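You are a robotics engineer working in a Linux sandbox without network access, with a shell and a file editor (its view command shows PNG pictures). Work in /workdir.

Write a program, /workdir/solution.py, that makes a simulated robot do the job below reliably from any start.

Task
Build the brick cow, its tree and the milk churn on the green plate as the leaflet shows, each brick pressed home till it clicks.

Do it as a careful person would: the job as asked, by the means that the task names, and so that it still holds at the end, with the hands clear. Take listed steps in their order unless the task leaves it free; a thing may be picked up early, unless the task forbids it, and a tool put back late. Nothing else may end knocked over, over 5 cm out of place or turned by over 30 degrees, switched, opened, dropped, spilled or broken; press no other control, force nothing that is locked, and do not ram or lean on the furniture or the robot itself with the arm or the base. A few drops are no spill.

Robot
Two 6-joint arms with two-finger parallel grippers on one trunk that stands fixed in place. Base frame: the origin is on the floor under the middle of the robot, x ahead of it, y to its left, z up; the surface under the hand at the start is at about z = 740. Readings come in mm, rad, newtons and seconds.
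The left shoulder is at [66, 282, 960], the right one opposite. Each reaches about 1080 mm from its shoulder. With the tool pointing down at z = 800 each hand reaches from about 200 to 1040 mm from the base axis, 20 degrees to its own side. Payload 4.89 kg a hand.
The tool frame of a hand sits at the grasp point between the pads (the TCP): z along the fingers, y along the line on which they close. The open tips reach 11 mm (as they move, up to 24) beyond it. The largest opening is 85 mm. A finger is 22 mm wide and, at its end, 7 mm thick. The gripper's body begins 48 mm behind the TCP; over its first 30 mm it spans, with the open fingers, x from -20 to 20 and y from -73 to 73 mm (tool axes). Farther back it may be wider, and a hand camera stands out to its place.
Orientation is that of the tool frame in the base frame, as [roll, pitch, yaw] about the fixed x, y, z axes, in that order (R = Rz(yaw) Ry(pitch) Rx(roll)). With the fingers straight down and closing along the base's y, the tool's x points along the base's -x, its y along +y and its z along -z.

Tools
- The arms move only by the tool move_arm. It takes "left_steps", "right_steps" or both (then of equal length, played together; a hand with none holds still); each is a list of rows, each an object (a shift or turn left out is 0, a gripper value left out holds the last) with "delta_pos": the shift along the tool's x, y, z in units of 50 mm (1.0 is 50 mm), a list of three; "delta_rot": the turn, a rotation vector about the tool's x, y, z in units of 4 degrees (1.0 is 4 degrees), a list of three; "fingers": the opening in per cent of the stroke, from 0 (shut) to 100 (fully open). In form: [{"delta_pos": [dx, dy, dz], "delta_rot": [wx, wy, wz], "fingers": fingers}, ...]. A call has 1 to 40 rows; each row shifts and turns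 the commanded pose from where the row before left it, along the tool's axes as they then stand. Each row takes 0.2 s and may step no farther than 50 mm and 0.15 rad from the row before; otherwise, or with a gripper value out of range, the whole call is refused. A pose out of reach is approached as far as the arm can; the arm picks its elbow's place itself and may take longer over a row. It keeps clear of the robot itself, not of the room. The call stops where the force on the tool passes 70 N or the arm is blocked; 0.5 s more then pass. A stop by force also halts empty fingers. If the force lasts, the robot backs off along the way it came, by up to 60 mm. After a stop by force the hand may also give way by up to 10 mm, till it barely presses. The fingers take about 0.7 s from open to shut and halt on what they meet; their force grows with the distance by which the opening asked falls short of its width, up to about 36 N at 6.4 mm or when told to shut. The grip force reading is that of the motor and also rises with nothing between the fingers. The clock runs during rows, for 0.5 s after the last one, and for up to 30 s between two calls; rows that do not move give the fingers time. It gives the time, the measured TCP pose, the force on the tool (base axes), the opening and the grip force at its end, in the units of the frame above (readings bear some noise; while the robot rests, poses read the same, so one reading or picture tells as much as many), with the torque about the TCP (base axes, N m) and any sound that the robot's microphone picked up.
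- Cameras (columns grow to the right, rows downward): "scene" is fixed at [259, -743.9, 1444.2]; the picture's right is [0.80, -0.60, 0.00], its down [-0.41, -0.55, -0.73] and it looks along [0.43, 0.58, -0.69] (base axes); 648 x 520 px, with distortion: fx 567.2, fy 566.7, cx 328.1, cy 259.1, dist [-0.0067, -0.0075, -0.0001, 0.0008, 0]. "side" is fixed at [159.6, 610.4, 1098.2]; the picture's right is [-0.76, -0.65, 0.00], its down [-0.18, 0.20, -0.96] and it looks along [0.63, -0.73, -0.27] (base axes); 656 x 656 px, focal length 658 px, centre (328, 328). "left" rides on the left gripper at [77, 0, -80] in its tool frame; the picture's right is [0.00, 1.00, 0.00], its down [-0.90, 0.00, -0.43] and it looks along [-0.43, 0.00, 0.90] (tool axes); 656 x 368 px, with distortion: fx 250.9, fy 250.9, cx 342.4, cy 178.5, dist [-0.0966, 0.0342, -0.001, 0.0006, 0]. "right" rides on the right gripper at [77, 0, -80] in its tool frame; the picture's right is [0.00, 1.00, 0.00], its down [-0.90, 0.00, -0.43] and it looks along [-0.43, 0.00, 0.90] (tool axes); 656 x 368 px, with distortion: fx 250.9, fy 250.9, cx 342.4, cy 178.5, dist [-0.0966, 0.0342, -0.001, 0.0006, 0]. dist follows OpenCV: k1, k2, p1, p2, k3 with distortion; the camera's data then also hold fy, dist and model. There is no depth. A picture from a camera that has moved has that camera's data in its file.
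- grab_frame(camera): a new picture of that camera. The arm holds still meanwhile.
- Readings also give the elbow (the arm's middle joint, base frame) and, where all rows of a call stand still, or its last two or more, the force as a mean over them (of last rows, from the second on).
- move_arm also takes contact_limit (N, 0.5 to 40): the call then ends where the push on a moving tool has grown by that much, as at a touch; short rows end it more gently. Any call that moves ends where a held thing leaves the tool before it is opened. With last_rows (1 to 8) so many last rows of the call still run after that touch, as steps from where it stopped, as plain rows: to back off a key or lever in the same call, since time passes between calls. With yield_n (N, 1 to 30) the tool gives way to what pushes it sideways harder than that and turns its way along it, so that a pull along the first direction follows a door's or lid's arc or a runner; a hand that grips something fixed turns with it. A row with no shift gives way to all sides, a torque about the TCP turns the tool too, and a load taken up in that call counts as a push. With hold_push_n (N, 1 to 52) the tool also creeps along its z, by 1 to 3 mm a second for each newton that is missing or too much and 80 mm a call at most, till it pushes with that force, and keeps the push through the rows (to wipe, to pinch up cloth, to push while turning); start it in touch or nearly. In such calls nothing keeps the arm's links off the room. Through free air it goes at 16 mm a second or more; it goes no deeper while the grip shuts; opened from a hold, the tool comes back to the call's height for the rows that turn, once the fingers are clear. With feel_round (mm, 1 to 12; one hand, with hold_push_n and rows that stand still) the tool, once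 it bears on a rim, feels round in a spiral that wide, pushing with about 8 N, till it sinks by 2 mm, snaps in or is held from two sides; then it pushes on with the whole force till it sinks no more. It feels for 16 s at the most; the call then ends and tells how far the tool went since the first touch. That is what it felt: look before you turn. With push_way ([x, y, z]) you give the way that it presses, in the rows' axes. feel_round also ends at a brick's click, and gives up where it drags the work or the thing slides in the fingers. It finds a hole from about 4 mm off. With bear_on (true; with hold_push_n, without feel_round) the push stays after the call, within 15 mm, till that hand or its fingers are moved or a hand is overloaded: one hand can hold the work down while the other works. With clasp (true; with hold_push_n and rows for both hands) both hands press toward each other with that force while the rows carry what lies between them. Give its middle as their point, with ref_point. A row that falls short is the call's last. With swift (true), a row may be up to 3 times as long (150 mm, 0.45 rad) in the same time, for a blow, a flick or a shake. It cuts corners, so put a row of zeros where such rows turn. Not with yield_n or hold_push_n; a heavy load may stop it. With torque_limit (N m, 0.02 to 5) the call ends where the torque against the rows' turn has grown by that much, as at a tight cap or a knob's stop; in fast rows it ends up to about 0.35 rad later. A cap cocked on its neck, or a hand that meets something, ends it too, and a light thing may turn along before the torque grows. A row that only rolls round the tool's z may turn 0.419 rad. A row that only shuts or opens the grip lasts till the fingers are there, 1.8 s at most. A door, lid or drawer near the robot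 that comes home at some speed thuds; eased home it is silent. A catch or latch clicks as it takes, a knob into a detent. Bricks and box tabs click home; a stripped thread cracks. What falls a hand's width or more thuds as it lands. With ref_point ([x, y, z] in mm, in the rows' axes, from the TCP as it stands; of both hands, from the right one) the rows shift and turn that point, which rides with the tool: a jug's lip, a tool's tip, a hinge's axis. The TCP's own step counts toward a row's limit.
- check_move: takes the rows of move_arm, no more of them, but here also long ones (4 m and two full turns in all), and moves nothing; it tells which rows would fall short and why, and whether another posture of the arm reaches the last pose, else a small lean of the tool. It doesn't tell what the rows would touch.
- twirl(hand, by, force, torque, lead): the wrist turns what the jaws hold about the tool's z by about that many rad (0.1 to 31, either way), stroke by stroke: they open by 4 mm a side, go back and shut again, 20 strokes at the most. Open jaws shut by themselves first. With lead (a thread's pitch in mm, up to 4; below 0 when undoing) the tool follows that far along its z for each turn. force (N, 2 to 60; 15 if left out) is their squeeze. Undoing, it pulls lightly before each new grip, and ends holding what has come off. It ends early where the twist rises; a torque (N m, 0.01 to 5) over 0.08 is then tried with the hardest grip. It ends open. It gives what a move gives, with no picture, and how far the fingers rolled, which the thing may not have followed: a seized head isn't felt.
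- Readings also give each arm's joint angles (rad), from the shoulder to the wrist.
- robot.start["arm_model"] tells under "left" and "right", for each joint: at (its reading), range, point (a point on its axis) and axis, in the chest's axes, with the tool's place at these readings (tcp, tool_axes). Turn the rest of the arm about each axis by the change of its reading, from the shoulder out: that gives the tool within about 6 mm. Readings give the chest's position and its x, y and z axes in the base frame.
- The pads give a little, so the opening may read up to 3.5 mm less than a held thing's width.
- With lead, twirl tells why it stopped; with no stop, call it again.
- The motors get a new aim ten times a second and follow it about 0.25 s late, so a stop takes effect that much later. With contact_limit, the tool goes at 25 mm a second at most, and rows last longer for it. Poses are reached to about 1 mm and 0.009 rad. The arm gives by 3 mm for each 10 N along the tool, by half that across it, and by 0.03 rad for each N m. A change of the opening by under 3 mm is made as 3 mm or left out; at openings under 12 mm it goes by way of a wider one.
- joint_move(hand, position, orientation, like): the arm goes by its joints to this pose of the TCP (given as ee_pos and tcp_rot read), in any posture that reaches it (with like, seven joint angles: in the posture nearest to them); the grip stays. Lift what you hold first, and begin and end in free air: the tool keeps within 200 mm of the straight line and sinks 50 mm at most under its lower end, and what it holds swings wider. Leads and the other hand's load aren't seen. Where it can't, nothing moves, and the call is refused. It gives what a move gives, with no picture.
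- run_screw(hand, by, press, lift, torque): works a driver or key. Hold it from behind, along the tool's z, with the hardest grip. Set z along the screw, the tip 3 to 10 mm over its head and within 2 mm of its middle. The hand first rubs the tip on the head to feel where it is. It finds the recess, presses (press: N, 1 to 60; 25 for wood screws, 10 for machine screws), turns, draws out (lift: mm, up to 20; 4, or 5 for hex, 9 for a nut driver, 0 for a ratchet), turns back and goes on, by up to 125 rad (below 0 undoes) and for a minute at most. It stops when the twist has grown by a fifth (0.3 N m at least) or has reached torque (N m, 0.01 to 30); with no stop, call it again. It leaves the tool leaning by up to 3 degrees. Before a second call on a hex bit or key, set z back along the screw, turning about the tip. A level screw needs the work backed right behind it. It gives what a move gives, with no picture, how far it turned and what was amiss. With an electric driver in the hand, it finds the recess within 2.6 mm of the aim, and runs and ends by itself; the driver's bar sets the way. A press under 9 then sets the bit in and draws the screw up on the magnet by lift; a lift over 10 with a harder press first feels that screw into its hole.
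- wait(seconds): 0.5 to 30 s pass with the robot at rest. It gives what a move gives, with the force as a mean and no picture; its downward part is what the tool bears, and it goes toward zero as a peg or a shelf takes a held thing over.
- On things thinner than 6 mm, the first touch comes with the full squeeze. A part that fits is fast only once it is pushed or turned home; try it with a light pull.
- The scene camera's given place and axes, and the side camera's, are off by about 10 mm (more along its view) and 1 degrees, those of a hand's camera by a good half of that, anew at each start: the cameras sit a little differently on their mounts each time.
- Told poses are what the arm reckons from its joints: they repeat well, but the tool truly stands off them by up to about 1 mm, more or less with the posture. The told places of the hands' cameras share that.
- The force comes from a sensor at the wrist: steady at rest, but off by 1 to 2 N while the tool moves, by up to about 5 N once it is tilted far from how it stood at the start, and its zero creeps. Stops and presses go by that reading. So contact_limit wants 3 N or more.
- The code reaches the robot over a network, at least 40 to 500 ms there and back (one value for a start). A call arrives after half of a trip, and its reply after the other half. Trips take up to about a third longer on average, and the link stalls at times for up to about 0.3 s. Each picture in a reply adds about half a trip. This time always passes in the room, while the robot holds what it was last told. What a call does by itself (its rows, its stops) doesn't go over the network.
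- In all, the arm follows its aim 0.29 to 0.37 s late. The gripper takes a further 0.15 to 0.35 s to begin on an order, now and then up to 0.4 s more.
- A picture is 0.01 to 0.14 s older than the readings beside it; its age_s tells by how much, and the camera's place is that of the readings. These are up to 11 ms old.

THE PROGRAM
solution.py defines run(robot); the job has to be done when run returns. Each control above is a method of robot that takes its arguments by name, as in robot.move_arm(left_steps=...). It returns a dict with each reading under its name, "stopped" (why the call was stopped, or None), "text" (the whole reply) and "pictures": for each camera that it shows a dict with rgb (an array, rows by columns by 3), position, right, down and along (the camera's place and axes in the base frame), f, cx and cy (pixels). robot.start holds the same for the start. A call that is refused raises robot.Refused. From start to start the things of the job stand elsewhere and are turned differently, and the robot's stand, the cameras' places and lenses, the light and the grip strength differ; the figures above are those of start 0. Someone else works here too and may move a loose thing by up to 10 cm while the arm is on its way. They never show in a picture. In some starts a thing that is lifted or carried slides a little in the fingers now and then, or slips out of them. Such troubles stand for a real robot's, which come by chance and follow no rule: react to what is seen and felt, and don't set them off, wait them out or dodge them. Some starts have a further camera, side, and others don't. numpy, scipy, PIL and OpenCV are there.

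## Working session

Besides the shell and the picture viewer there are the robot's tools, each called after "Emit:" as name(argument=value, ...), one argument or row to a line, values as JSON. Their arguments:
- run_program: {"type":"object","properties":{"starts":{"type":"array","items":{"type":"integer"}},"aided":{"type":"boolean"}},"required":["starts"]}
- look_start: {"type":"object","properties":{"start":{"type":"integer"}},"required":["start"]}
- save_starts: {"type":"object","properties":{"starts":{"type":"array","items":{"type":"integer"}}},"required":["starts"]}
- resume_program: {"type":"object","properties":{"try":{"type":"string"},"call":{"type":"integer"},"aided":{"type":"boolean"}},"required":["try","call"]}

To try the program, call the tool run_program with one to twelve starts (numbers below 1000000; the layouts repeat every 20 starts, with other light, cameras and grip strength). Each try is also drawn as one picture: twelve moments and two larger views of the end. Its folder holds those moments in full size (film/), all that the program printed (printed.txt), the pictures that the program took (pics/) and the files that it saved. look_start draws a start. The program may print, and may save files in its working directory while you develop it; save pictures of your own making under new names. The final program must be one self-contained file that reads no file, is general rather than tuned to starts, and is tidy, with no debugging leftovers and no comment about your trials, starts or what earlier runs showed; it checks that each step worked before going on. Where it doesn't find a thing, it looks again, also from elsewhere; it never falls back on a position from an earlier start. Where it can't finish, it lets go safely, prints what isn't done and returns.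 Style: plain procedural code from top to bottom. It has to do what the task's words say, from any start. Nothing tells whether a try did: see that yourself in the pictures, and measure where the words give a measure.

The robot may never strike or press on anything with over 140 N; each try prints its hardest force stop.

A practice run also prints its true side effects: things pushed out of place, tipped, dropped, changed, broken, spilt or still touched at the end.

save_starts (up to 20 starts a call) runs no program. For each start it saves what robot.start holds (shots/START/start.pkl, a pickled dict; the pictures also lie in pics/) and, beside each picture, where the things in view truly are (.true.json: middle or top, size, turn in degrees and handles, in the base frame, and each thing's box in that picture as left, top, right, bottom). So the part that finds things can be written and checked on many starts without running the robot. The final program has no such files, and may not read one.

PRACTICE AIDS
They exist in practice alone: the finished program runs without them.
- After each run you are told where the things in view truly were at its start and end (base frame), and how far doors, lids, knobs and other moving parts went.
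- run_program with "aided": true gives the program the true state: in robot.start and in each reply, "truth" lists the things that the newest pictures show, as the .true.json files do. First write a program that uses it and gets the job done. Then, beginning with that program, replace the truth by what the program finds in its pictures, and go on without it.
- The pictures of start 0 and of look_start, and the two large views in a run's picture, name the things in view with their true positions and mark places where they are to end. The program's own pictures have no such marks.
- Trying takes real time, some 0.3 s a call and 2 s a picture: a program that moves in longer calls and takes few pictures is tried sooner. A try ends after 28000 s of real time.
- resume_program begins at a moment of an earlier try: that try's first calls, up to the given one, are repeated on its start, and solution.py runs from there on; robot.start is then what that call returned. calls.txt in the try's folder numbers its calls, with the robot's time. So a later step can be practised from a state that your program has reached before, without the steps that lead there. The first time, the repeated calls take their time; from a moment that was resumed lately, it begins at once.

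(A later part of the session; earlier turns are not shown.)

```bash
cd /workdir && cat src/1_head.py src/2_arm.py
```

```text
"""Builds the brick cow, its tree and the milk churn on the green plate.

The hand cameras survey the table and are calibrated on the plate's studs. Each
brick is then found again from close by, gripped, lined up over its studs and
pressed till it clicks. Lengths are in mm, angles in rad, poses are 4 x 4 matrices.
"""
from itertools import product

import cv2
import numpy as np
from scipy.ndimage import gaussian_filter
from scipy.optimize import least_squares, linear_sum_assignment
from scipy.spatial.transform import Rotation

PITCH, BRICK, THIN = 16.0, 19.2, 6.4
STUD_HEIGHT, STUD_RADIUS, HOLE_RADIUS = 4.5, 4.7, 2.7

# Colour, shape, studs along x, studs along y, height. A part's frame is at the middle of its underside.
PLATE = 'green base plate'
KINDS = {
    PLATE: ('green', 'box', 12, 8, THIN),
    'black 2x2': ('black', 'box', 2, 2, BRICK),
    'white 2x2': ('pale', 'box', 2, 2, BRICK),
    'white 2x4': ('pale', 'box', 4, 2, BRICK),
    'white 2x6': ('pale', 'box', 6, 2, BRICK),
    'white 2x4 plate': ('pale', 'box', 4, 2, THIN),
    'brown 2x2': ('brown', 'box', 2, 2, BRICK),
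    'brown 2x3': ('brown', 'box', 3, 2, BRICK),
    'brown 2x4': ('brown', 'box', 4, 2, BRICK),
    'brown round': ('brown', 'round', 2, 2, BRICK),
    'red 2x3': ('red', 'box', 3, 2, BRICK),
    'pink slope': ('pink', 'slope', 2, 2, BRICK),
    'yellow round': ('yellow', 'round', 1, 1, BRICK),
    'grey round': ('pale', 'round', 2, 2, BRICK),
    'lime 4x4 plate': ('lime', 'box', 4, 4, THIN),
    'lime 2x2': ('lime', 'box', 2, 2, BRICK),
}

# The leaflet, in its order: the part, its middle in studs from the plate's corner,
# the height of its underside over the plate in bricks, and its quarter turns.
LEAFLET = [
    ('black 2x2', 1, 2, 0, 0), ('black 2x2', 5, 2, 0, 0),
    ('white 2x2', 1, 2, 1, 0), ('white 2x2', 5, 2, 1, 0),
    ('white 2x6', 3, 2, 2, 0),
    ('brown 2x2', 1, 2, 3, 0), ('white 2x2', 3, 2, 3, 0), ('brown 2x3', 5.5, 2, 3, 0),
    ('red 2x3', 5.5, 2, 4, 0), ('white 2x4 plate', 2, 2, 4, 0),
    ('white 2x4', 6, 2, 5, 0),
    ('brown 2x4', 5, 2, 6, 1), ('pink slope', 7, 2, 6, 0),
    ('yellow round', 5.5, 0.5, 7, 0), ('yellow round', 5.5, 3.5, 7, 0),
    ('brown round', 10, 6, 0, 0), ('grey round', 11, 1, 0, 0),
    ('brown round', 10, 6, 1, 0),
    ('lime 4x4 plate', 10, 6, 2, 0),
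    ('lime 2x2', 10, 6, 7 / 3, 0),
]

SIDE = {'left': 1, 'right': -1}
SHOULDERS = {'left': (60, 420, 960), 'right': (60, -420, 960)}
TABLE_GUESS = 740.0
HOVER = 7.0
OFFSETS = [(0, 0), (0, 0), (0.8, 0), (-0.8, 0), (0, 0.8), (0, -0.8)]
GRID_X, GRID_Y = np.arange(280.0, 1200, 2), np.arange(-850.0, 850, 2)
CAMERA_MOUNT = np.array([[0, -0.90278, -0.43010, 77], [1, 0, 0, 0], [0, -0.43010, 0.90278, -80], [0, 0, 0, 1]])

# What the program knows as it goes; run() fills it.
state = {}
inv = np.linalg.inv


# ---------------------------------------------------------------- poses and shapes

def frame(position, rotation):
    pose = np.eye(4)
    pose[:3, :3], pose[:3, 3] = rotation.as_matrix(), position
    return pose


def flat(x, y, z, yaw=0.0):
    c, s = np.cos(yaw), np.sin(yaw)
    return np.array([[c, -s, 0, x], [s, c, 0, y], [0, 0, 1, z], [0, 0, 0, 1]])


def stance(x, y, z, yaw=0.0, tilt=0.0):
    """A tool pose with the fingers down, or tilted towards the yaw's direction, and the camera behind them."""
    return frame((x, y, z), Rotation.from_euler('yz', [np.pi - tilt, yaw]))


def nudge(six):
    return frame(six[:3], Rotation.from_rotvec(six[3:6]))


def six_of(pose):
    return np.r_[pose[:3, 3], Rotation.from_matrix(pose[:3, :3]).as_rotvec()]


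def carry(pose, points):
    return points @ pose[:3, :3].T + pose[:3, 3]


def wrap(angle):
    return (angle + np.pi) % (2 * np.pi) - np.pi


def heading(pose):
    return np.arctan2(-pose[0, 1], pose[1, 1])


def half_size(kind):
    return np.array(KINDS[kind][2:4]) * PITCH / 2 - 0.1


def symmetry(kind):
    """The smallest turn that leaves a part looking the same."""
    _, shape, along, across, _ = KINDS[kind]
    return 2 * np.pi if shape == 'slope' else np.pi / 2 if along == across else np.pi


def studs_of(kind, every_cell=False):
    _, shape, along, across, _ = KINDS[kind]
    cells = PITCH * np.array([[i - (along - 1) / 2, j - (across - 1) / 2] for i in range(along) for j in range(across)])
    return cells[cells[:, 0] < 0] if shape == 'slope' and not every_cell else cells


def outside(kind, xy):
    """How far points of a part's own frame lie outside its footprint; below 0 inside."""
    if KINDS[kind][1] == 'round':
        return np.hypot(xy[..., 0], xy[..., 1]) - half_size(kind)[0]
    over = np.abs(xy[..., :2]) - half_size(kind)
    return np.linalg.norm(np.maximum(over, 0), axis=-1) + np.minimum(over.max(-1), 0)


def circle(count):
    angles = (np.arange(count) + 0.5) * 2 * np.pi / count
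    return np.stack([np.cos(angles), np.sin(angles)], 1)


def top_outline(kind):
    """Points round a part's level top, 2 mm apart, and their outward normals."""
    shape, (a, b) = KINDS[kind][1], half_size(kind)
    if shape == 'round':
        normals = circle(int(np.pi * a))
        return a * normals, normals
    front = 0 if shape == 'slope' else a
    edge = [(x, s * b, 0, s) for s in (-1, 1) for x in np.arange(2 - a, front - 1, 2)]
    edge += [(x, y, s, 0) for x, s in ((-a, -1), (front, 1)) for y in np.arange(2 - b, b - 1, 2)]
    return np.array(edge)[:, :2], np.array(edge)[:, 2:]


def box_corners(low, high):
    return np.array([[x, y, z] for x in (low[0], high[0]) for y in (low[1], high[1]) for z in (low[2], high[2])], float)


def part_corners(kind, pose):
    return carry(pose, box_corners((*-half_size(kind), 0), (*half_size(kind), KINDS[kind][4] + STUD_HEIGHT)))


def hull_points(kind):
    """Points that span a part: the corners or rims of its body, and the rims of its studs."""
    (a, b), shape, height = half_size(kind), KINDS[kind][1], KINDS[kind][4]
    foot = a * circle(20) if shape == 'round' else np.array([[-a, -b], [-a, b], [a, b], [a, -b]])
    top = np.minimum(foot, (0, b)) if shape == 'slope' else foot
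    studs = (studs_of(kind)[:, None] + STUD_RADIUS * circle(8)).reshape(-1, 2)
    rings = ((foot, 0), (foot, 4), (top, height), (studs, height + STUD_HEIGHT))
    return np.vstack([np.c_[ring, np.full(len(ring), z)] for ring, z in rings])


def box_skin(low, high, spacing):
    axes = [np.linspace(a, b, 2 + int(abs(b - a) / spacing)) for a, b in zip(low, high)]
    grid = np.stack(np.meshgrid(*axes), -1).reshape(-1, 3)
    return grid[((grid == low) | (grid == high)).any(1)]


def fingertip(opening):
    """How far the fingertips reach beyond the TCP."""
    return np.sqrt(57 ** 2 - (opening / 2 - 6) ** 2) - 32.8


def gripper_boxes(opening):
    """Boxes in the tool frame that hold the pads, the knuckles, the body, the wrist and the camera."""
    tip, half = fingertip(opening), opening / 2
    boxes = [((-11, s * half, tip - 38), (11, s * (half + 7.5), tip)) for s in (-1, 1)]
    boxes += [((-11, s * half, tip - 38), (11, s * (half + 12), tip - 24)) for s in (-1, 1)]
    boxes += [((-20, s * half, tip - 62), (20, s * (half + 32), tip - 36)) for s in (-1, 1)]
    return boxes + [((-20, -75, -103), (20, 75, -48)), ((-56, -45, -300), (45, 45, -84)), ((38, -22, -116), (97, 22, -84))]


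def built_parts():
    return [(kind, state['plate'] @ seat) for kind, seat in state['built']]


def missing():
    """The kinds of the parts that are neither built nor known to stand loose."""
    wanted = [kind for kind, *_ in LEAFLET[len(state['built']):]]
    for part in state['loose']:
        wanted.remove(part['kind'])
    return wanted


def obstacles(without=None):
    """All that stands on the table, as kinds and poses."""
    things = [(part['kind'], part['pose']) for part in state['loose'] if part is not without]
    return things + ([] if state['plate'] is None else [(PLATE, state['plate'])] + built_parts())


def hand_skin(opening, held=None):
    """Points all over the gripper, and over the part that it holds, in the tool frame."""
    opening = round(opening)
    if opening not in state['skins']:
        state['skins'][opening] = np.vstack([box_skin(*box, 3 if i < 2 else 8) for i, box in enumerate(gripper_boxes(opening))])
    if held is None:
        return state['skins'][opening]
    half = half_size(held['kind'])
    return np.vstack([state['skins'][opening], carry(held['grip'], box_skin((*-half, 0), (*half, KINDS[held['kind']][4]), 7))])


def clearance(pose, skin, things):
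    """The room between these points of the tool and the things or the leaning leaflet; room above counts threefold."""
    points = carry(pose, skin)
    if points[:, 2].min() < state['table'] + 0.6:
        return 0
    foot = state['foot'][np.searchsorted(GRID_Y[:-1], points[:, 1])]
    room = (foot + 0.55 * (points[:, 2] - state['table']) - points[:, 0]).min() - 6
    for kind, place in things:
        top = place[2, 3] + KINDS[kind][4]
        if np.hypot(*(place - pose)[:2, 3]) < 170 + half_size(kind)[0] and top > pose[2, 3] - 80:
            low = points[points[:, 2] < top + 15]
            if len(low):
                beside, above = outside(kind, carry(inv(place), low)), 3 * (low[:, 2] - top)
                room = min(room, np.maximum(beside, above).min(), np.maximum(beside + 3.2, above - 3 * STUD_HEIGHT).min())
    return room


# ---------------------------------------------------------------- the arms

def forearm_end(hand, pose):
    """Where the wrist begins for this tool pose, from the shoulder, and which way the arm then points."""
    wrist = pose[:3, 3] - 242.2 * pose[:3, 2] - SHOULDERS[hand]
    azimuth = np.arctan2(wrist[1], wrist[0]) + SIDE[hand] * np.arcsin(134 / max(np.hypot(*wrist[:2]), 134))
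    link = np.cross(pose[:3, 2], [-np.sin(azimuth), np.cos(azimuth), 0])
    return wrist - 100 * link / np.linalg.norm(link), azimuth


def arm_span(hand, pose):
    """How far the upper arm and forearm have to stretch for this tool pose, and which way the arm then points."""
    joint, azimuth = forearm_end(hand, pose)
    return np.hypot(joint[0] * np.cos(azimuth) + joint[1] * np.sin(azimuth), joint[2]), azimuth


def wrist_clear(hand, pose):
    """Whether the forearm's end, which hangs low behind a tilted tool, keeps off what is built."""
    if pose[2, 2] < -0.95:
        return True
    joint = forearm_end(hand, pose)[0] + SHOULDERS[hand]
    return all(place[2, 3] < joint[2] - 80 or np.hypot(*(place[:2, 3] - joint[:2])) > 230 for _, place in built_parts())


def reachable(hand, pose):
    span, azimuth = arm_span(hand, pose)
    return (250 < span < 805 and abs(wrap(heading(pose) - azimuth)) < 2.7
            and SIDE[hand] * pose[1, 3] > -270 and wrist_clear(hand, pose))


def drawn_in(hand, pose):
    """The pose, shifted towards the shoulder as far as the arm's length asks."""
    while arm_span(hand, pose)[0] > 804:
        azimuth = arm_span(hand, pose)[1]
        pose = flat(-3 * np.cos(azimuth), -3 * np.sin(azimuth), 0) @ pose
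    return pose


def raised(pose, by):
    return flat(0, 0, by) @ pose


def reading(hand, name):
    return state['reply'][f'{hand}_{name}']


def tool(hand):
    return frame(reading(hand, 'ee_pos'), Rotation.from_euler('xyz', reading(hand, 'tcp_rot')))


def between(hand, start, goal, step=45):
    """Poses along the straight way, one for each row, turning the way round that the wrist allows."""
    yaws = [azimuth + wrap(heading(pose) - azimuth) for pose in (start, goal) for azimuth in [arm_span(hand, pose)[1]]]
    first, last = (flat(0, 0, 0, -yaw) @ pose for yaw, pose in zip(yaws, (start, goal)))
    lean, shift, turn = six_of(inv(first) @ last)[3:], (goal - start)[:3, 3], yaws[1] - yaws[0]
    count = int(max(np.linalg.norm(shift) / step, np.hypot(turn, np.linalg.norm(lean)) / 0.135)) + 1
    return [flat(*(start[:3, 3] + t * shift), yaws[0] + t * turn)
            @ frame((0, 0, 0), Rotation.from_matrix(first[:3, :3]) * Rotation.from_rotvec(t * lean))
            for t in np.arange(1, count + 1) / count]


def send(hand, rows, **limits):
    """Plays rows, 40 to a call. False if a call was stopped."""
    for first in range(0, len(rows), 40):
        state['reply'] = state['robot'].move_arm(**{hand + '_steps': rows[first:first + 40]}, **limits)
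        for sound in state['heard']:
            state['heard'][sound] += str(state['reply'].get('heard')).count(sound)
        if state['reply'].get('heard') or state['reply']['stopped']: trace('reply', state['reply'].get('heard'), str(state['reply']['stopped'])[:75])  # DEV
        if state['reply']['stopped']:
            state['aim'][hand] = tool(hand)
            return False
    return True


def move(hand, *goals, opening=None, pressing=False, step=45, **limits):
    """Goes through the poses in straight lines, resting at each. The rows count from the last aim, which a pressing tool lags behind."""
    rows = []
    for goal in goals:
        poses = [state['aim'][hand]] + between(hand, state['aim'][hand], goal, step)
        rows += [{'delta_pos': (six[:3] / 50).tolist(), 'delta_rot': (np.degrees(six[3:]) / 4).tolist()}
                 for six in (six_of(inv(a) @ b) for a, b in zip(poses, poses[1:]))] + [{}]
        state['aim'][hand] = goal
    if opening is not None:
        rows[0]['fingers'] = min(100.0, opening / 0.851)
    if not send(hand, rows, **limits):
        return False
    if pressing:
        return True
    miss = six_of(inv(goals[-1]) @ tool(hand))
    distance, turn = np.linalg.norm(miss[:3]), np.linalg.norm(miss[3:])
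    state['aim'][hand] = goals[-1] @ nudge(miss / 2 if distance < 1.2 and turn < 0.015 else miss)
    if not (distance < 4 and turn < 0.03): trace('!missed', hand, miss, goals[-1][:3, 3], np.array(reading(hand, 'wrist_force')))  # DEV
    return distance < 4 and turn < 0.03


def set_fingers(hand, opening):
    send(hand, [{'fingers': min(100.0, opening / 0.851)}])
    return reading(hand, 'gripper_width')


def holding():
    """Whether the fingers still have the part between them."""
    held = state['held']
    return held is not None and abs(reading(held['hand'], 'gripper_width') - held['width']) < 4


def travel(hand, goal, opening=None):
    """Up, across and down to the goal, as low as all that stands on the table allows."""
    if hand != state['busy']:
        park()
        state['busy'] = hand
    skin = hand_skin(max(reading(hand, 'gripper_width'), opening or 0), state['held'])
    things = obstacles()
    for _ in range(2):
        start = state['aim'][hand]
        for height in state['table'] + np.arange(70, 330, 15):
            way = [drawn_in(hand, raised(pose, max(0, height - pose[2, 3]))) for pose in (start, goal)]
            farthest = max(between(hand, *way), key=lambda pose: arm_span(hand, pose)[0])
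            if arm_span(hand, farthest)[0] > 810:
                way.insert(1, drawn_in(hand, farthest))
            poses = way[:1] + [pose for leg in zip(way, way[1:]) for pose in between(hand, *leg, 20)]
            if all(clearance(pose, skin, things) > 20 and wrist_clear(hand, pose) for pose in poses):
                break
        if way[0][2, 3] > start[2, 3] + 1 and opening is not None:
            move(hand, way.pop(0))
        way = [pose for pose in way if min(abs(pose - end).max() for end in (start, goal)) > 1]
        if move(hand, *way, goal, opening=opening, step=45 if state['held'] is None else 25):
            return True
        if state['held'] is not None and not holding():
            break
    return False


def park():
    hand = state['busy']
    if hand is not None:
        travel(hand, stance(500, 540 * SIDE[hand], 1000))
    state['busy'] = None
```

```bash
cd /workdir && cat src/3_see.py src/4_survey.py
```

```text
# ---------------------------------------------------------------- pictures

# Log colour against the bare table: red over green, blue over green and brightness, each with its spread.
TINTS = {
    'table': ((0.02, -0.02, -0.15), (0.07, 0.085, 0.45)),
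    'pale': ((-0.09, 0.29, -0.15), (0.07, 0.08, 0.45)),
    'black': ((-0.02, 0.20, -1.90), (0.10, 0.14, 0.35)),
    'brown': ((0.43, -0.30, -1.30), (0.12, 0.17, 0.35)),
    'red': ((1.45, 0.07, -1.20), (0.30, 0.20, 0.40)),
    'pink': ((0.35, 0.42, -0.10), (0.14, 0.12, 0.35)),
    'yellow': ((0.32, -1.25, -0.80), (0.13, 0.35, 0.40)),
    'lime': ((-0.33, -1.25, -0.70), (0.10, 0.35, 0.40)),
    'green': ((-1.30, -0.58, -1.20), (0.28, 0.20, 0.45)),
}


def tint_of(rgb):
    logs = np.log(cv2.GaussianBlur(rgb, (0, 0), 1.0) + 12)
    return np.dstack([logs[..., 0] - logs[..., 1], logs[..., 2] - logs[..., 1], logs.mean(-1)])


def look(hand):
    """Takes a picture and keeps with it the pose of the tool and the colour class of each pixel."""
    picture = state['robot'].grab_frame(camera=hand)['pictures'][hand]
    axes = np.array([picture['right'], picture['down'], picture['along']]).T
    rgb = picture['rgb'].astype(np.float32)
    tint = tint_of(rgb)
    wood = tint[(abs(tint[..., 0] - 0.17) < 0.17) & (abs(tint[..., 1] + 0.42) < 0.25) & (tint[..., 2] > 4)]
    if len(wood) > 3000:
        state['wood'][hand] = np.median(wood[wood[:, 2] >= np.median(wood[:, 2])], axis=0)
    tint -= state['wood'][hand]
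    misfit = [(((tint - np.float32(mean)) / np.float32(spread)) ** 2).sum(-1) + 2 * np.log(np.prod(spread))
              for mean, spread in TINTS.values()]
    view = {'hand': hand, 'opening': reading(hand, 'gripper_width'),
            'tool': frame(reading(hand, 'ee_pos'), Rotation.from_matrix(axes @ CAMERA_MOUNT[:3, :3].T)),
            'image': cv2.GaussianBlur(16 * np.sqrt(rgb + 4), (0, 0), 0.6), 'colour': np.uint8(np.argmin(misfit, axis=0)),
            'focal': np.array([picture['f'], picture.get('fy', picture['f'])]),
            'centre': np.array([picture['cx'], picture['cy']]), 'dist': np.array(picture.get('dist', np.zeros(5)))}
    return masked(view)


def camera_of(view):
    return view['tool'] @ state['mount'][view['hand']]


def pixels(view, points):
    """Where points of the camera's own frame fall in the picture."""
    depth = np.maximum(points[..., 2], 1e-3)
    x, y = np.clip(points[..., 0] / depth, -2, 2), np.clip(points[..., 1] / depth, -2, 2)
    k1, k2, p1, p2, k3 = view['dist']
    r = x * x + y * y
    radial = 1 + r * (k1 + r * (k2 + r * k3))
    bent = [x * radial + 2 * p1 * x * y + p2 * (r + 2 * x * x), y * radial + p1 * (r + 2 * y * y) + 2 * p2 * x * y]
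    return np.stack(bent, -1) * view['focal'] + view['centre']


def sample(image, uv):
    uv = uv.astype(np.float32)
    return cv2.remap(image, uv[..., 0], uv[..., 1], cv2.INTER_LINEAR)


def covered(view, bodies):
    """The pixels that these convex bodies cover, each given by its corners."""
    mask = np.zeros(view['colour'].shape, np.uint8)
    for corners in bodies:
        points = carry(inv(camera_of(view)), (corners[:, None] + corners[None]).reshape(-1, 3) / 2)
        if points[:, 2].min() > 0:
            cv2.fillConvexPoly(mask, cv2.convexHull(pixels(view, points).round().astype(np.int32)), 1)
    return mask


def masked(view, parts=()):
    """The view, with all that the gripper and these parts cover marked as unseen."""
    boxes = [carry(view['tool'], box_corners(*box)) for box in gripper_boxes(view['opening'])[:7]]
    mask = 1 - covered(view, boxes + [part_corners(*part) for part in parts])
    return {**view, 'seen': cv2.erode(mask, np.ones((5, 5), np.uint8), borderValue=0).astype(np.float32)}


def painted(view, colour):
    return (view['colour'] == list(TINTS).index(colour)).astype(np.float32)


def from_above(views, xs, ys, z, layers):
    """Resamples each view on a level grid; gives the mean of layers(view, uv), the nearest views counting most."""
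    grid = np.stack(np.meshgrid(xs, ys, [z], indexing='ij'), -1)[:, :, 0]
    total, weights = 0.0, np.zeros(grid.shape[:2], np.float32)
    for view in views:
        camera = camera_of(view)
        steep = (camera[2, 3] - z) / np.linalg.norm(grid - camera[:3, 3], axis=-1)
        if steep.max() > 0.6:
            uv = pixels(view, carry(inv(camera), grid))
            weight = (sample(view['seen'], uv) > 0.99) * np.maximum(steep - 0.55, 0) ** 2
            if weight.any():
                total = total + layers(view, uv) * weight[..., None]
                weights += weight
    return (total / np.maximum(weights, 1e-9)[..., None]).astype(np.float32), weights


# ---------------------------------------------------------------- finding parts

def stud_layer(view, uv):
    """How much each spot looks like a bright ring round a dark hole, from -1 to 1."""
    grey = sample(view['image'], uv).mean(-1)
    radius = np.hypot(*np.mgrid[-4:5, -4:5])
    disc = (radius < 4.3) / np.float32((radius < 4.3).sum())
    ring = np.tanh(radius - HOLE_RADIUS)
    ring -= (ring * disc).sum()
    ring /= np.sqrt((ring ** 2 * disc).sum())
    variance = cv2.filter2D(grey ** 2, -1, disc) - cv2.filter2D(grey, -1, disc) ** 2
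    return (cv2.filter2D(grey, -1, ring * disc) / np.sqrt(np.maximum(variance, 0) + 6))[..., None]


def top_layers(view, uv, colour):
    """The edges' direction as cosine and sine of its double, and 1 or -1 for having the colour or not."""
    image = sample(view['image'], uv)
    gx, gy = np.gradient(image, axis=(0, 1))
    strength = (gx * gx + gy * gy).sum(-1) + 60
    return np.dstack([(gx * gx - gy * gy).sum(-1) / strength, 2 * (gx * gy).sum(-1) / strength,
                      2 * sample(painted(view, colour), uv) - 1])


def filling(views, kind, pose):
    """How many more of the pixels in a part's outline show its colour than the bare table."""
    return sum(((painted(view, KINDS[kind][0]) - painted(view, 'table')) * view['seen']
                * covered(view, [carry(pose, hull_points(kind))])).sum() for view in views)


def scan(views, kind, places, z, yaws=None):
    """Tries an upright part at each place and yaw. Gives the best one's merit, its share of full evidence and its pose.

    A slope's top looks the same both ways round, so its outline decides that."""
    colour, shape, _, _, height = KINDS[kind]
    reach = np.linalg.norm(half_size(kind))
    if yaws is None:
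        yaws = np.arange(0, symmetry(kind), 2.5 / reach)
    low = np.floor(places.min(0) - reach - 12)
    xs, ys = (np.arange(a, b + reach + 12) for a, b in zip(low, places.max(0)))
    holes = from_above(views, xs, ys, z + height + STUD_HEIGHT, lambda view, uv: stud_layer(view, uv) - 0.25)[0]
    tops = from_above(views, xs, ys, z + height, lambda view, uv: top_layers(view, uv, colour))[0]
    if tops.shape[-1] < 3:
        return 0.0, 0.0, flat(*places[0], z)
    holes, (cosine, sine, dye) = holes.ravel(), tops.reshape(-1, 3).T.copy()
    studs, (rim, normals) = studs_of(kind), top_outline(kind)
    face = (studs_of(kind, True)[:, None] + 6 * circle(4)).reshape(-1, 2)
    face = face[outside(kind, face) < -1]
    index = np.round(places - low).astype(int) @ [len(ys), 1]
    best = (-np.inf, None)
    for yaw in yaws:
        turn = flat(0, 0, 0, yaw)[:2, :2].T
        at_studs, at_rim, at_face = (index[:, None] + np.round(points @ turn).astype(int) @ [len(ys), 1]
                                     for points in (studs, rim, face))
        double = 2 * (np.arctan2(normals[:, 1], normals[:, 0]) + yaw)
        score = 2 * holes[at_studs].sum(1) + 0.12 * dye[at_face].sum(1)
        score += 0.08 * (cosine[at_rim] @ np.cos(double) + sine[at_rim] @ np.sin(double) - 0.35 * len(rim))
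        if score.max() > best[0]:
            best = (score.max(), flat(*places[score.argmax()], z, yaw))
    share = max(best[0], 0) / (1.5 * len(studs) + 0.12 * len(face) + 0.052 * len(rim))
    if shape == 'slope':
        return best[0] * share, share, max(best[1], best[1] @ flat(-PITCH, 0, 0, np.pi), key=lambda pose: filling(views, kind, pose))
    return best[0] * share, share, best[1]


def square_round(xy, span):
    steps = np.arange(-span, span + 1)
    return np.round(xy[:2]) + np.stack(np.meshgrid(steps, steps), -1).reshape(-1, 2)


def edge_model(kind, pose=np.eye(4)):
    """A part's stud holes and top outline as rows of point, outward normal and 1 for a hole."""
    studs, height = studs_of(kind), KINDS[kind][4]
    ring = circle(8 if kind == PLATE else 16)
    rows = [(*(stud + HOLE_RADIUS * n), height + STUD_HEIGHT, *n, 0, 1) for stud in studs for n in ring]
    rows = np.array(rows + [(*point, height, *n, 0, 0) for point, n in zip(*top_outline(kind))])
    return np.c_[carry(pose, rows[:, :3]), rows[:, 3:6] @ pose[:3, :3].T, rows[:, 6]]


def in_sight(model, eye, parts):
    """Which points of an edge model no body or stud of the parts hides from the eye."""
    free = np.ones(len(model), bool)
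    for kind, pose in parts:
        points, height = carry(inv(pose), model[:, :3]), KINDS[kind][4]
        rays = carry(inv(pose), eye) - points
        rays /= np.maximum(rays[:, 2:], 1e-3)
        for level in np.linspace(0, height, 6):
            rise = level - points[:, 2:]
            free &= (rise[:, 0] < 0.5) | (outside(kind, points + rise * rays) > 2)
        for level in height + STUD_HEIGHT * np.array([0.01, 0.5, 1]):
            rise = level - points[:, 2:]
            gaps = np.linalg.norm((points + rise * rays)[:, None, :2] - studs_of(kind), axis=-1).min(1)
            free &= (rise[:, 0] < 0.01) | (gaps > STUD_RADIUS + 1)
    return free


def find_edges(view, model, pose, reach):
    """Seeks each model point's edge along its normal. Gives the spots, the normals in the picture and the strengths."""
    points, normals, hole = model[:, :3], model[:, 3:6], model[:, 6:] > 0
    uv = pixels(view, carry(pose, points))
    along = pixels(view, carry(pose, points + 0.1 * np.cross([0, 0, 1], normals))) - uv
    across = np.c_[-along[:, 1], along[:, 0]] / np.maximum(np.linalg.norm(along, axis=1, keepdims=True), 1e-9)
    steps = np.arange(-reach - 1, reach + 1.01, 0.5)
    profile = sample(view['image'], uv[:, None] + steps[:, None] * across[:, None])
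    slope, steps = profile[:, 2:] - profile[:, :-2], steps[2:-2]
    slope = np.where(hole, slope.sum(-1) / np.sqrt(3), np.linalg.norm(slope, axis=-1))
    before, here, after = slope[:, :-2], slope[:, 1:-1], slope[:, 2:]
    peaks = ((here >= before) & (here > after)) * here
    best = (np.arange(len(uv)), np.argmax(peaks * np.exp(-0.5 * (steps / reach) ** 2), axis=1))
    offset = steps[best[1]] + 0.25 * (before - after)[best] / np.minimum((before - 2 * here + after)[best], -1e-6)
    seen = sample(view['seen'], uv[None])[0] > 0.99
    return uv + offset[:, None] * across, across, np.where(peaks[best] > 2, peaks[best], 0) * seen, seen


def fit(view, parts, pivot, slack, reaches=(3, 2, 1.5, 1.5), within=np.inf):
    """Moves the parts as one till their edges lie on the picture's, by about the slack of each of the pivot's six axes.

    Gives that move about the pivot, and the share of the visible points that found their edge.
    Two further unknowns take up how much the blur widens holes and outlines."""
    parts = [(kind, inv(pivot) @ pose) for kind, pose in parts]
    start = inv(camera_of(view)) @ pivot
    model = np.vstack([edge_model(*part) for part in parts])
    model = model[np.linalg.norm(model[:, :3], axis=1) < within]
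    model = model[in_sight(model, inv(start)[:3, 3], parts)]
    unknowns, widening = np.zeros(8), np.array([model[:, 6], 1 - model[:, 6]])
    if len(model) < 8:
        return unknowns[:6], 0.0
    hold = np.diag(0.5 / np.maximum([*slack, 0.3, 0.3], 1e-7) ** 2)
    for reach in reaches:
        spots, across, strength, seen = find_edges(view, model, start @ nudge(unknowns), reach)
        for _ in range(3):
            miss, *moved = [((pixels(view, carry(start @ nudge(unknowns + step), model[:, :3])) - spots) * across).sum(1)
                            for step in 1e-4 * np.eye(7, 8, -1)]
            slopes = np.vstack([(np.array(moved) - miss) / 1e-4, widening])
            miss += unknowns[6:] @ widening
            weighted = slopes * np.minimum(strength / 12, 1) / (1 + (4 * miss / reach) ** 2)
            unknowns -= np.linalg.solve(weighted @ slopes.T + hold, weighted @ miss + hold @ unknowns)
    return unknowns[:6], ((strength > 0) & (abs(miss) < 0.8)).sum() / max(seen.sum(), 20)


def colour_layers(view, uv):
    return np.dstack([sample(painted(view, colour), uv) for colour in TINTS])


def colour_map(views):
    """The colour that most views give to each cell of the table's grid; -1 where none sees it."""
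    shares, weights = from_above(views, GRID_X, GRID_Y, state['table'] + 12, colour_layers)
    return np.where(weights > 0, shares.argmax(-1), -1)


def patches(mask, least):
    """The cells of each connected patch of the grid that covers at least so many square mm, the largest first."""
    count, labels, stats, _ = cv2.connectedComponentsWithStats(np.uint8(mask))
    found = [np.nonzero(labels == k) for k in range(1, count) if 4 * stats[k, 4] >= least]
    return sorted((np.c_[GRID_X[i], GRID_Y[j]] for i, j in found), key=len, reverse=True)


def cell_of(xy):
    return np.searchsorted(GRID_X[:-1], xy[..., 0]), np.searchsorted(GRID_Y[:-1], xy[..., 1])


def plate_in(colours):
    """The rough pose of a green patch of the plate's size, or None."""
    for cells in patches(colours == list(TINTS).index('green'), 12000):
        middle, sides, angle = cv2.minAreaRect(np.float32(cells))
        if abs(np.sort(sides)[::-1] - 2 * half_size(PLATE)).max() < 25:
            return flat(*middle, state['table'], np.radians(angle + 90 * (sides[1] > sides[0])))
    return None


def rim_agrees(view, plate):
    """Whether the plate's green ends where this pose says; the studs alone look the same one stud farther on."""
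    points, normals = top_outline(PLATE)
    wrong = 0
    for colour, by in (('table', -9), ('green', 9)):
        uv = pixels(view, carry(inv(camera_of(view)) @ plate, np.c_[points + by * normals, np.full(len(points), 5)]))[None]
        wrong += ((sample(painted(view, colour), uv) > 0.5) & (sample(view['seen'], uv) > 0.99)).sum()
    trace('rim', wrong)  # DEV
    return wrong < 15


def leaflet_foot(colours):
    """For each y of the grid, the x at which the leaflet or the wall begins."""
    solid = np.uint8((colours > 0) & (colours != list(TINTS).index('brown')))
    cv2.fillConvexPoly(solid, cv2.convexHull(np.int32(cell_of(part_corners(PLATE, state['plate']))[::-1]).T.copy()), 0)
    solid = cv2.morphologyEx(solid, cv2.MORPH_CLOSE, np.ones((3, 3)))
    cv2.drawContours(solid, cv2.findContours(solid, cv2.RETR_EXTERNAL, cv2.CHAIN_APPROX_SIMPLE)[0], -1, 1, -1)
    foot = np.full(len(GRID_Y), 2 * GRID_X[-1])
    for cells in patches(cv2.morphologyEx(solid, cv2.MORPH_OPEN, np.ones((25, 25)), borderValue=0), 10000):
        if np.ptp(cells[:, 1]) > 280 and cells[:, 0].mean() > state['plate'][0, 3]:
            np.minimum.at(foot, cell_of(cells)[1], cells[:, 0])
    return cv2.erode(foot[None], np.ones((1, 21)))[0]


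def middles(kind, cells):
    """The spots, 1 mm apart, that lie deep enough in a patch to be the middle of such a part."""
    low = cells.min(0) - 6
    mask = np.zeros(np.int32(cells.max(0) - low + 7), np.uint8)
    mask[tuple(np.int32(cells - low).T)] = 1
    mask = cv2.morphologyEx(cv2.dilate(mask, np.ones((3, 3))), cv2.MORPH_CLOSE, np.ones((7, 7)))
    return low + np.argwhere(cv2.distanceTransform(mask, cv2.DIST_L2, 3) > 0.6 * half_size(kind).min())


def readings_of(views, colour, cells):
    """Splits a patch into parts. For each, gives the merit and pose of every kind that it could be."""
    found = []
    while len(cells) > 30:
        tries = {kind: scan(views, kind, places, state['table']) for kind in KINDS if KINDS[kind][0] == colour
                 for places in [middles(kind, cells)] if len(places)}
        tries = {kind: (merit, pose) for kind, (merit, share, pose) in tries.items() if share > 0.3}
        if not tries:
            break
        best = max(tries, key=lambda kind: tries[kind][0])
        merit, to_part = tries[best][0], inv(tries[best][1])
        found.append({kind: one for kind, one in tries.items()
                      if one[0] > 0.7 * merit and outside(best, (to_part @ one[1])[:2, 3]) < 0})
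        cells = cells[outside(best, carry(to_part, np.c_[cells, np.full(len(cells), state['table'])])) > 6]
    return found


def has_room(kind, pose):
    """Whether a part that stands like this is clear of the plate and the other parts, so that it can't be leaning on them."""
    points = carry(pose, np.c_[top_outline(kind)[0], top_outline(kind)[0][:, 0] * 0])
    return all(outside(other, carry(inv(place), points)).min() > 3 for other, place in obstacles() if place[2, 3] < state['table'] + 3)


def take_stock(views):
    """Renews the list of parts that stand upright on the table in the area that the views show well."""
    views = [masked(view, built_parts()) for view in views]
    colours = colour_map(views)
    shown = cv2.erode(cv2.morphologyEx(np.uint8(colours >= 0), cv2.MORPH_CLOSE, np.ones((61, 61))), np.ones((35, 35))) > 0
    state['loose'] = [part for part in state['loose'] if not shown[cell_of(part['pose'][:2, 3])]]
    found = []
    for index, colour in list(enumerate(TINTS))[1:-1]:
        mask = np.uint8((colours == index) & (GRID_X[:, None] < state['foot']))
        for cells in patches(cv2.morphologyEx(mask, cv2.MORPH_OPEN, np.ones((4, 4))), 120):
            if len(cells) < 2500 and shown[cell_of(cells.mean(0))]:
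                found += readings_of(views, colour, cells)
    wanted = missing()
    merits = np.array([[one.get(kind, (0,))[0] for kind in wanted] for one in found]).reshape(len(found), len(wanted))
    for row, column in zip(*linear_sum_assignment(merits, maximize=True)):
        if merits[row, column] > 0 and has_room(wanted[column], found[row][wanted[column]][1]):
            state['loose'].append({'kind': wanted[column], 'pose': found[row][wanted[column]][1]})
    trace('stock', len(found), len(state['loose']), 'of', 20 - len(state['built']), missing())  # DEV

# ---------------------------------------------------------------- looking round

def survey_height():
    return max([state['table'] + 190] + [pose[2, 3] + 80 for _, pose in built_parts()])


def survey(shift=0):
    """Pictures of the whole table in front of the robot, each hand taking its own side."""
    views = []
    columns = [('right', -100), ('right', -350), ('right', -600), ('left', 150), ('left', 400)]
    for number, (hand, y) in enumerate(columns):
        rows = [(470, 0), (590, 0), (710, 0), (830, 0), (830, 0.4)]
        for x, tilt in rows[::-1] if number % 2 else rows:
            if travel(hand, drawn_in(hand, stance(x - abs(shift), y + 2 * shift, survey_height(), 0, tilt))):
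                views.append(look(hand))
    return views


def hand_for(xy):
    """The hand that looks at a spot: the one at work, if it gets there easily."""
    hand = state['busy']
    if hand is None or SIDE[hand] * xy[1] < -150 or arm_span(hand, stance(*xy, 800))[0] > 840:
        return 'left' if xy[1] > 0 else 'right'
    return hand


def views_round(xy):
    """Pictures of the table round a spot."""
    hand, views = hand_for(xy), []
    for dx, dy in ((-70, -80), (40, -80), (150, -80), (150, 80), (40, 80), (-70, 80)):
        pose = drawn_in(hand, stance(np.clip(xy[0] + dx, 430, 880), xy[1] + dy, survey_height(), 0, 0.3 * (xy[0] + dx > 880)))
        if clearance(pose, hand_skin(85), []) > 10 and travel(hand, pose, 85):
            views.append(look(hand))
    return views


def views_of(hand, point, sides):
    """Pictures of a point from these sides, each given as the tool's turn from the arm's line, its tilt and the distance."""
    azimuth, views = arm_span(hand, stance(*point[:2], 850))[1], []
    for yaw, tilt, distance in sides:
        pose = stance(0, 0, 0, azimuth + yaw, tilt)
        pose[:3, 3] = point - carry(pose @ CAMERA_MOUNT, np.array([0, -0.2, 1]) * distance)
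        poses = (drawn_in(hand, raised(pose, up)) for up in range(0, 200, 10))
        pose = next((pose for pose in poses if clearance(pose, hand_skin(85), obstacles()) > 25 and wrist_clear(hand, pose)), None)
        if pose is not None and arm_span(hand, pose)[0] > 200 and travel(hand, pose):
            views.append(look(hand))
    return views


def find_plate():
    """Finds the plate again after it has been moved. Gives the views that show it, or None."""
    for shift in (None, 0):
        views = views_round(state['plate'][:2, 3]) if shift is None else survey(shift)
        rough = plate_in(colour_map(views))
        if rough is not None:
            yaw = heading(state['plate']) + wrap(2 * (heading(rough) - heading(state['plate']))) / 2
            state['plate'] = scan(views, PLATE, square_round(rough[:2, 3], 20), state['table'], yaw + np.radians(np.arange(-4, 4.1)))[2]
            trace('!plate found', deg6(state['plate']))  # DEV
            return views
    return None


def calibrate(hand):
    """Finds how the hand's camera sits from pictures of the plate's studs. Gives the plate's pose, or None."""
    plate = state['plate']
    views = views_of(hand, plate[:3, 3], [(0, 0, 207), (1.1, 0, 177), (1.1, 0.4, 197), (0, 0.4, 177),
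                                          (0, -0.3, 197), (-1.1, 0, 177), (-1.1, 0.4, 197)])
    if len(views) < 5:
        return None
    places, yaws = square_round(plate[:2, 3], 18), heading(plate) + np.radians([-3, -1.5, 0, 1.5, 3])
    sightings = [max((scan([view], PLATE, places, plate[2, 3] + dz, yaws) for dz in range(-15, 16, 5)),
                     key=lambda found: found[0])[2] for view in views]
    for _ in range(2):
        seen = [inv(camera_of(view)) @ pose @ nudge(fit(view, [(PLATE, pose)], pose, (10, 10, 10, 0.1, 0.1, 0.1), (4, 3, 2, 2, 1.5, 1.5))[0])
                for view, pose in zip(views, sightings)]

        def misses(both):
            return np.concatenate([six_of(inv(plate @ nudge(both[6:])) @ view['tool'] @ CAMERA_MOUNT @ nudge(both) @ pose)
                                   * (1, 1, 0.5, 60, 60, 150) for view, pose in zip(views, seen)])

        best = least_squares(misses, np.zeros(12), loss='soft_l1', f_scale=0.3, x_scale=(1, 1, 1, 0.01, 0.01, 0.01) * 2)
        state['mount'][hand], plate = CAMERA_MOUNT @ nudge(best.x), plate @ nudge(best.x[6:])
        views, sightings = [masked(view) for view in views], [plate] * len(views)
    trace('calibrated', hand, deg6(nudge(best.x)), 'plate', deg6(plate), 'worst', abs(best.fun).reshape(-1, 6).max(1))  # DEV
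    if (abs(best.fun).reshape(-1, 6).max(1) > 0.9).sum() < 2:
        return plate
    state['mount'][hand] = CAMERA_MOUNT
    return None


def mark_areas(colours):
    """Notes where parts may be put, which is among the others, and where fallen ones are sought: on all the bare table."""
    corners = np.vstack([part_corners(*thing) for thing in obstacles()])
    among = cv2.fillConvexPoly(np.zeros(colours.shape, np.uint8), cv2.convexHull(np.int32(cell_of(corners)[::-1]).T.copy()), 1)
    state['work area'] = 2 * cv2.distanceTransform(among, cv2.DIST_L2, 5)
    bare = np.uint8(colours == 0) | cv2.dilate(among, np.ones((31, 31)))
    state['search area'] = cv2.erode(bare, np.ones((25, 25))) * (GRID_X[:, None] < state['foot'] - 8)


def get_ready():
    """Surveys the table, calibrates both cameras and lists the loose parts. Gives the survey's views, or None."""
    state['busy'] = 'left'
    for shift in (0, 50, -50):
        state['plate'] = None
        views = survey(shift)
        colours = colour_map(views)
        state['plate'] = plate_in(colours)
        if state['plate'] is None:
            continue
        state['foot'] = leaflet_foot(colours)
        plates = [calibrate(hand) for hand in ('left', 'right')]
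        if all(plate is not None for plate in plates):
            state['plate'], state['table'] = plates[1], np.mean([plate[2, 3] for plate in plates])
            colours = colour_map([masked(view) for view in views])
            state['foot'] = leaflet_foot(colours)
            take_stock(views)
            mark_areas(colours)
            return views
    return None
```

```bash
cd /workdir && cat src/5_plan.py src/8_main.py
```

```text
# ---------------------------------------------------------------- planning

def seat_of(step):
    """A leaflet step's pose in the plate's frame."""
    _, u, v, level, quarters = step
    return flat((u - 6) * PITCH, (v - 4) * PITCH, THIN + level * BRICK, quarters * np.pi / 2)


def studs_under(kind, seat, built):
    """The studs that a part sits on, in its own frame."""
    below = [(PLATE, np.eye(4))] + built
    studs = np.vstack([carry(inv(seat) @ pose, np.c_[studs_of(other), np.full(len(studs_of(other)), KINDS[other][4])])
                       for other, pose in below])
    return studs[(abs(studs[:, 2]) < 1) & (outside(kind, studs) < 0)]


def grasps(kind):
    """The ways to hold a part: a cost, the tool's pose in the part's frame, the frame of the pinch and the width."""
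    shape, height, half = KINDS[kind][1], KINDS[kind][4], half_size(kind)
    count = {'box': 4, 'slope': 2, 'round': 24 if half[0] > 10 else 12}[shape]
    ways = []
    for yaw in np.arange(count) * 2 * np.pi / count:
        length, width = 2 * (half if abs(np.cos(yaw)) > 0.5 else half[::-1])
        offsets = [offset for offset in (0, 8, -8, 24, -24) if offset == 0 or abs(offset) < length / 2 - 14]
        for tilt in np.radians([0, 15, -15, 30, -30]) if width < 70 else []:
            for offset in offsets:
                pinch = flat(0, 0, 0, yaw) @ flat(offset, 0, height / 2)
                lowest = (6.5 if height == BRICK else 1.2) - height / 2
                tip = fingertip(width)
                pose = pinch @ stance((6 - tip) * np.sin(tilt), 0, lowest + tip * np.cos(tilt) + 11 * abs(np.sin(tilt)), 0, tilt)
                cost = (tilt / 0.26) ** 2 * (1.5 if height == BRICK else 6) + 1.5 * (width > length)
                ways.append({'cost': cost, 'pose': pose, 'pinch': pinch, 'width': width})
    return ways


def strain(hand, pose):
    """What a working pose costs the arm: more if it has failed repeatedly, infinite if it or the pose above it is out of reach."""
    if not (reachable(hand, pose) and reachable(hand, raised(pose, 35))):
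        return np.inf
    span, azimuth = arm_span(hand, pose)
    failures = sum(hand == other and abs((pose - there) * (60, 60, 60, 1)).max() < 7 for other, there in state['failed'])
    return 0.1 * wrap(heading(pose) - azimuth) ** 2 + max(span - 760, 0) / 60 + 2 * max(failures - 1, 0)


def crowding(pose, width, things):
    """What the lack of room costs a grasp; infinite if the fingers don't fit."""
    room = min(clearance(pose, hand_skin(width + more), things) for more in (0, 7))
    return np.inf if room < 2 else 0.3 * max(7 - room, 0)


def cheapest(options):
    """The best of (cost, plan, poses with the things round them), looking at the room only where it matters."""
    best = None
    for cost, plan, stops in sorted((one for one in options if one[0] < np.inf), key=lambda one: one[0]):
        if best is not None and cost >= best['cost']:
            break
        for pose, things in stops:
            cost += crowding(pose, plan['grasp']['width'], things) if cost < np.inf else 0
        if cost < (np.inf if best is None else best['cost']):
            best = {**plan, 'cost': cost}
    return best


def ways_to_seat(kind, seat, plate, built):
    """Each hand, grasp and turn of the part that can reach the seat, with its cost and the tool's pose there."""
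    middle = studs_under(kind, seat, built).mean(0)
    turn = np.pi / 6 if half_size(kind)[0] < 10 else symmetry(kind)
    ways = []
    for grasp in grasps(kind):
        for spin in (flat(0, 0, 0, yaw) for yaw in np.arange(0, 6.28, turn)):
            off_middle = np.hypot(*((spin @ grasp['pinch'])[:2, 3] - middle[:2]))
            pose = plate @ seat @ spin @ grasp['pose']
            for hand in SIDE if off_middle < 10 else []:
                cost = grasp['cost'] + 0.4 * off_middle + strain(hand, pose)
                if cost < np.inf:
                    ways.append((cost, {'hand': hand, 'grasp': grasp, 'seat': seat @ spin}, pose))
    return ways


def direct_plan(parts, ways):
    """The best way for one hand to take one of the parts straight to its seat, or None."""
    options = []
    for part in parts:
        things = obstacles(part)
        for cost, plan, pose in ways:
            pick = part['pose'] @ plan['grasp']['pose']
            cost += strain(plan['hand'], pick) + 0.3 * (plan['hand'] != state['busy'])
            options.append((cost, {**plan, 'part': part}, [(pick, things), (pose, things)]))
    return cheapest(options)


def free_spots(part, near):
    """Spots on the table with room for the part and the fingers, the nearest to the given place first."""
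    radius = np.linalg.norm(half_size(part['kind']))
    spots = np.stack(np.meshgrid(GRID_X[::10], GRID_Y[::10], [state['table']]), -1).reshape(-1, 3)
    spots = spots[state['work area'][cell_of(spots)] > radius]
    room = state['foot'][cell_of(spots)[1]] - spots[:, 0] - 40
    for kind, pose in obstacles(part):
        room = np.minimum(room, outside(kind, carry(inv(pose), spots)) - (25 if kind == PLATE else 0))
    order = np.argsort(np.linalg.norm(spots[:, :2] - near, axis=1) + 12 * np.maximum(radius + 35 - room, 0))
    return spots[order][room[order] > radius + 5]


def moving_plan(part, pose):
    """The best way for one hand to move a loose part to a pose on the table, or None."""
    things, options = obstacles(part), []
    for grasp in grasps(part['kind']):
        stops = [(where @ grasp['pose'], things) for where in (part['pose'], pose)]
        for hand in SIDE:
            cost = 0.5 * grasp['cost'] + 0.1 * np.hypot(*grasp['pinch'][:2, 3]) + sum(strain(hand, stop) for stop, _ in stops)
            options.append((cost, {'hand': hand, 'grasp': grasp, 'part': part, 'spot': pose}, stops))
    return cheapest(options)


def relay_plan(parts, ways):
    """The best way to put one of the parts where a hand can take it to its seat well, or None."""
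    best = None
    for part in parts:
        start = part['pose']
        for spot in free_spots(part, (0.75 * state['plate'][0, 3] + 100, 0))[:36:3]:
            for yaw in heading(start) + np.array([0, 0.7, -0.7, 1.6, -1.6]):
                first = moving_plan(part, flat(*spot, yaw))
                if first is not None and (best is None or first['cost'] + ways[0][0] < best['cost'] - 0.3):
                    part['pose'] = first['spot']
                    second = direct_plan([part], ways)
                    part['pose'] = start
                    if second is not None and (best is None or first['cost'] + second['cost'] < best['cost']):
                        best = {**first, 'cost': first['cost'] + second['cost']}
            if best is not None and best['cost'] < ways[0][0] + 2:
                return best
    return best


def clearing_plan(part):
    """The best way to take a close neighbour of the part out of the fingers' way, or None."""
    others = [other for other in state['loose'] if other is not part]
    gaps = [outside(part['kind'], carry(inv(part['pose']), part_corners(other['kind'], other['pose']))).min() for other in others]
    for gap, other in sorted(zip(gaps, others), key=lambda pair: pair[0]):
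        for spot in free_spots(other, other['pose'][:2, 3])[:12] if gap < 30 else []:
            plan = moving_plan(other, flat(*spot, heading(other['pose'])))
            if plan is not None:
                return plan
    return None


def plan_step(kind, seat):
    parts = [part for part in state['loose'] if part['kind'] == kind]
    parts = [part for part in parts if part['pose'][2, 3] > state['table'] + 3] or parts
    things = [(PLATE, state['plate'])] + built_parts()
    ways = ways_to_seat(kind, seat, state['plate'], state['built'])
    ways = sorted(((cost, plan, pose) for cost, plan, pose in ways if clearance(pose, hand_skin(plan['grasp']['width']), things) > 2),
                  key=lambda way: way[0])
    if not (ways and parts):
        return None
    direct = direct_plan(parts, ways)
    if direct is not None and direct['cost'] < ways[0][0] + 4:
        return direct
    relay = relay_plan(parts, ways)
    if direct is None:
        return relay or clearing_plan(parts[0])
    return relay if relay is not None and relay['cost'] + 2.5 < direct['cost'] else direct


def pressing_plan(top):
    """The best hand and pose for resting the shut fingertips on the studs at this pose, or None."""
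    things, options = obstacles(), []
    for tilt in (0, 0.2, -0.2, 0.4, -0.4):
        for yaw in heading(top) + np.arange(4) * np.pi / 2:
            pose = stance(*top[:3, 3], yaw, tilt) @ flat(0, 0, -fingertip(0))
            pose = raised(pose, 11 * abs(np.sin(tilt)))
            for hand in SIDE:
                cost = strain(hand, pose) + 40 * tilt ** 2 + 0.5 * (hand != state['busy'])
                cost += 0.1 * abs(wrap(yaw - heading(state['aim'][hand])))
                options.append((cost, {'hand': hand, 'pose': pose, 'grasp': {'width': 0}}, [(raised(pose, 3), things)]))
    return cheapest(options)


def building_cost(plate):
    """How awkward the seats are for the arms with the plate counted this way round."""
    built, total = [], 0
    for step in LEAFLET:
        things = [(kind, plate @ seat) for kind, seat in built]
        best = cheapest((cost, plan, [(pose, things)]) for cost, plan, pose in ways_to_seat(step[0], seat_of(step), plate, built))
        total += 1000 if best is None else best['cost']
        built.append((step[0], seat_of(step)))
    return total



# ---------------------------------------------------------------- the job

def add_part(step):
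    """Does one step of the leaflet. True once its part is home."""
    kind, seat = step[0], seat_of(step)
    state['misses'], state['failed'] = 0, []
    for attempt in range(14):
        plan = plan_step(kind, seat)
        if plan is None:
            trace('!no plan', kind)  # DEV
            views = survey()
            take_stock(views)
            account_for_all(views)
            plan = plan_step(kind, seat)
        if plan is None:
            return False
        hand, origin = plan['hand'], plan['part']['pose']
        trace('PLAN', len(state['built']), kind, plan['hand'], 'relay %s' % plan['spot'][:2, 3] if 'spot' in plan else 'direct', plan['cost'], 'at', origin[:2, 3], 'grasp', deg6(plan['grasp']['pinch'])[[0, 1, 5]], 'tilt', np.degrees(np.arcsin((inv(plan['grasp']['pinch']) @ plan['grasp']['pose'])[0, 2])))  # DEV
        if not pick(plan):
            state['failed'].append((hand, origin @ plan['grasp']['pose']))
            search(origin[:2, 3], plan['part'])
            continue
        if 'seat' in plan:
            if seat_part(plan['seat'], OFFSETS[state['misses'] % len(OFFSETS)]):
                return True
            if holding():
                trace('!put back', kind)  # DEV
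                state['failed'].append((hand, state['plate'] @ plan['seat'] @ plan['grasp']['pose']))
        spot = plan.get('spot', origin if origin[2, 3] < state['table'] + 3 else None)
        dropped = state['held'] is not None and not put_away(spot)
        if state.pop('plate lost', False):
            views = find_plate()
            if views is None:
                return False
            take_stock(views)
            account_for_all(views)
        elif dropped:
            trace('!dropped', kind)  # DEV
            search(tool(hand)[:2, 3])
        elif attempt % 4 == 3:
            search(origin[:2, 3], plan['part'])
    return False


def build():
    views = get_ready()
    if views is not None:
        state['plate'] = min(state['plate'], state['plate'] @ flat(0, 0, 0, np.pi), key=building_cost)
        account_for_all(views)
        for step in LEAFLET:
            if not add_part(step):
                break
        firm_up(0)


def run(robot):
    state.clear()
    state.update({'robot': robot, 'reply': robot.start, 'busy': None, 'held': None, 'skins': {}, 'rays': {},
                  'heard': {'click': 0, 'pop': 0},
                  'mount': {hand: CAMERA_MOUNT for hand in SIDE}, 'wood': {hand: np.float32([0.17, -0.4, 5.1]) for hand in SIDE},
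                  'table': TABLE_GUESS, 'foot': np.full(len(GRID_Y), 2 * GRID_X[-1]),
                  'plate': None, 'built': [], 'loose': [], 'failed': []})
    state['aim'] = {hand: tool(hand) for hand in SIDE}
    home = tool('right')
    try:
        build()
    except robot.Refused as refusal:
        print('The robot refused a move:', refusal)
        state['aim'] = {hand: tool(hand) for hand in SIDE}
        if state['held'] is not None:
            put_away(None)
    travel('right', home)
    undone = [step[0] for step in LEAFLET[len(state['built']):]]
    if unseated() > 0:
        undone.append('a joint that has not clicked home')
    print('Not done: ' + ', '.join(undone) if undone else 'The cow, the tree and the churn are built.')
```

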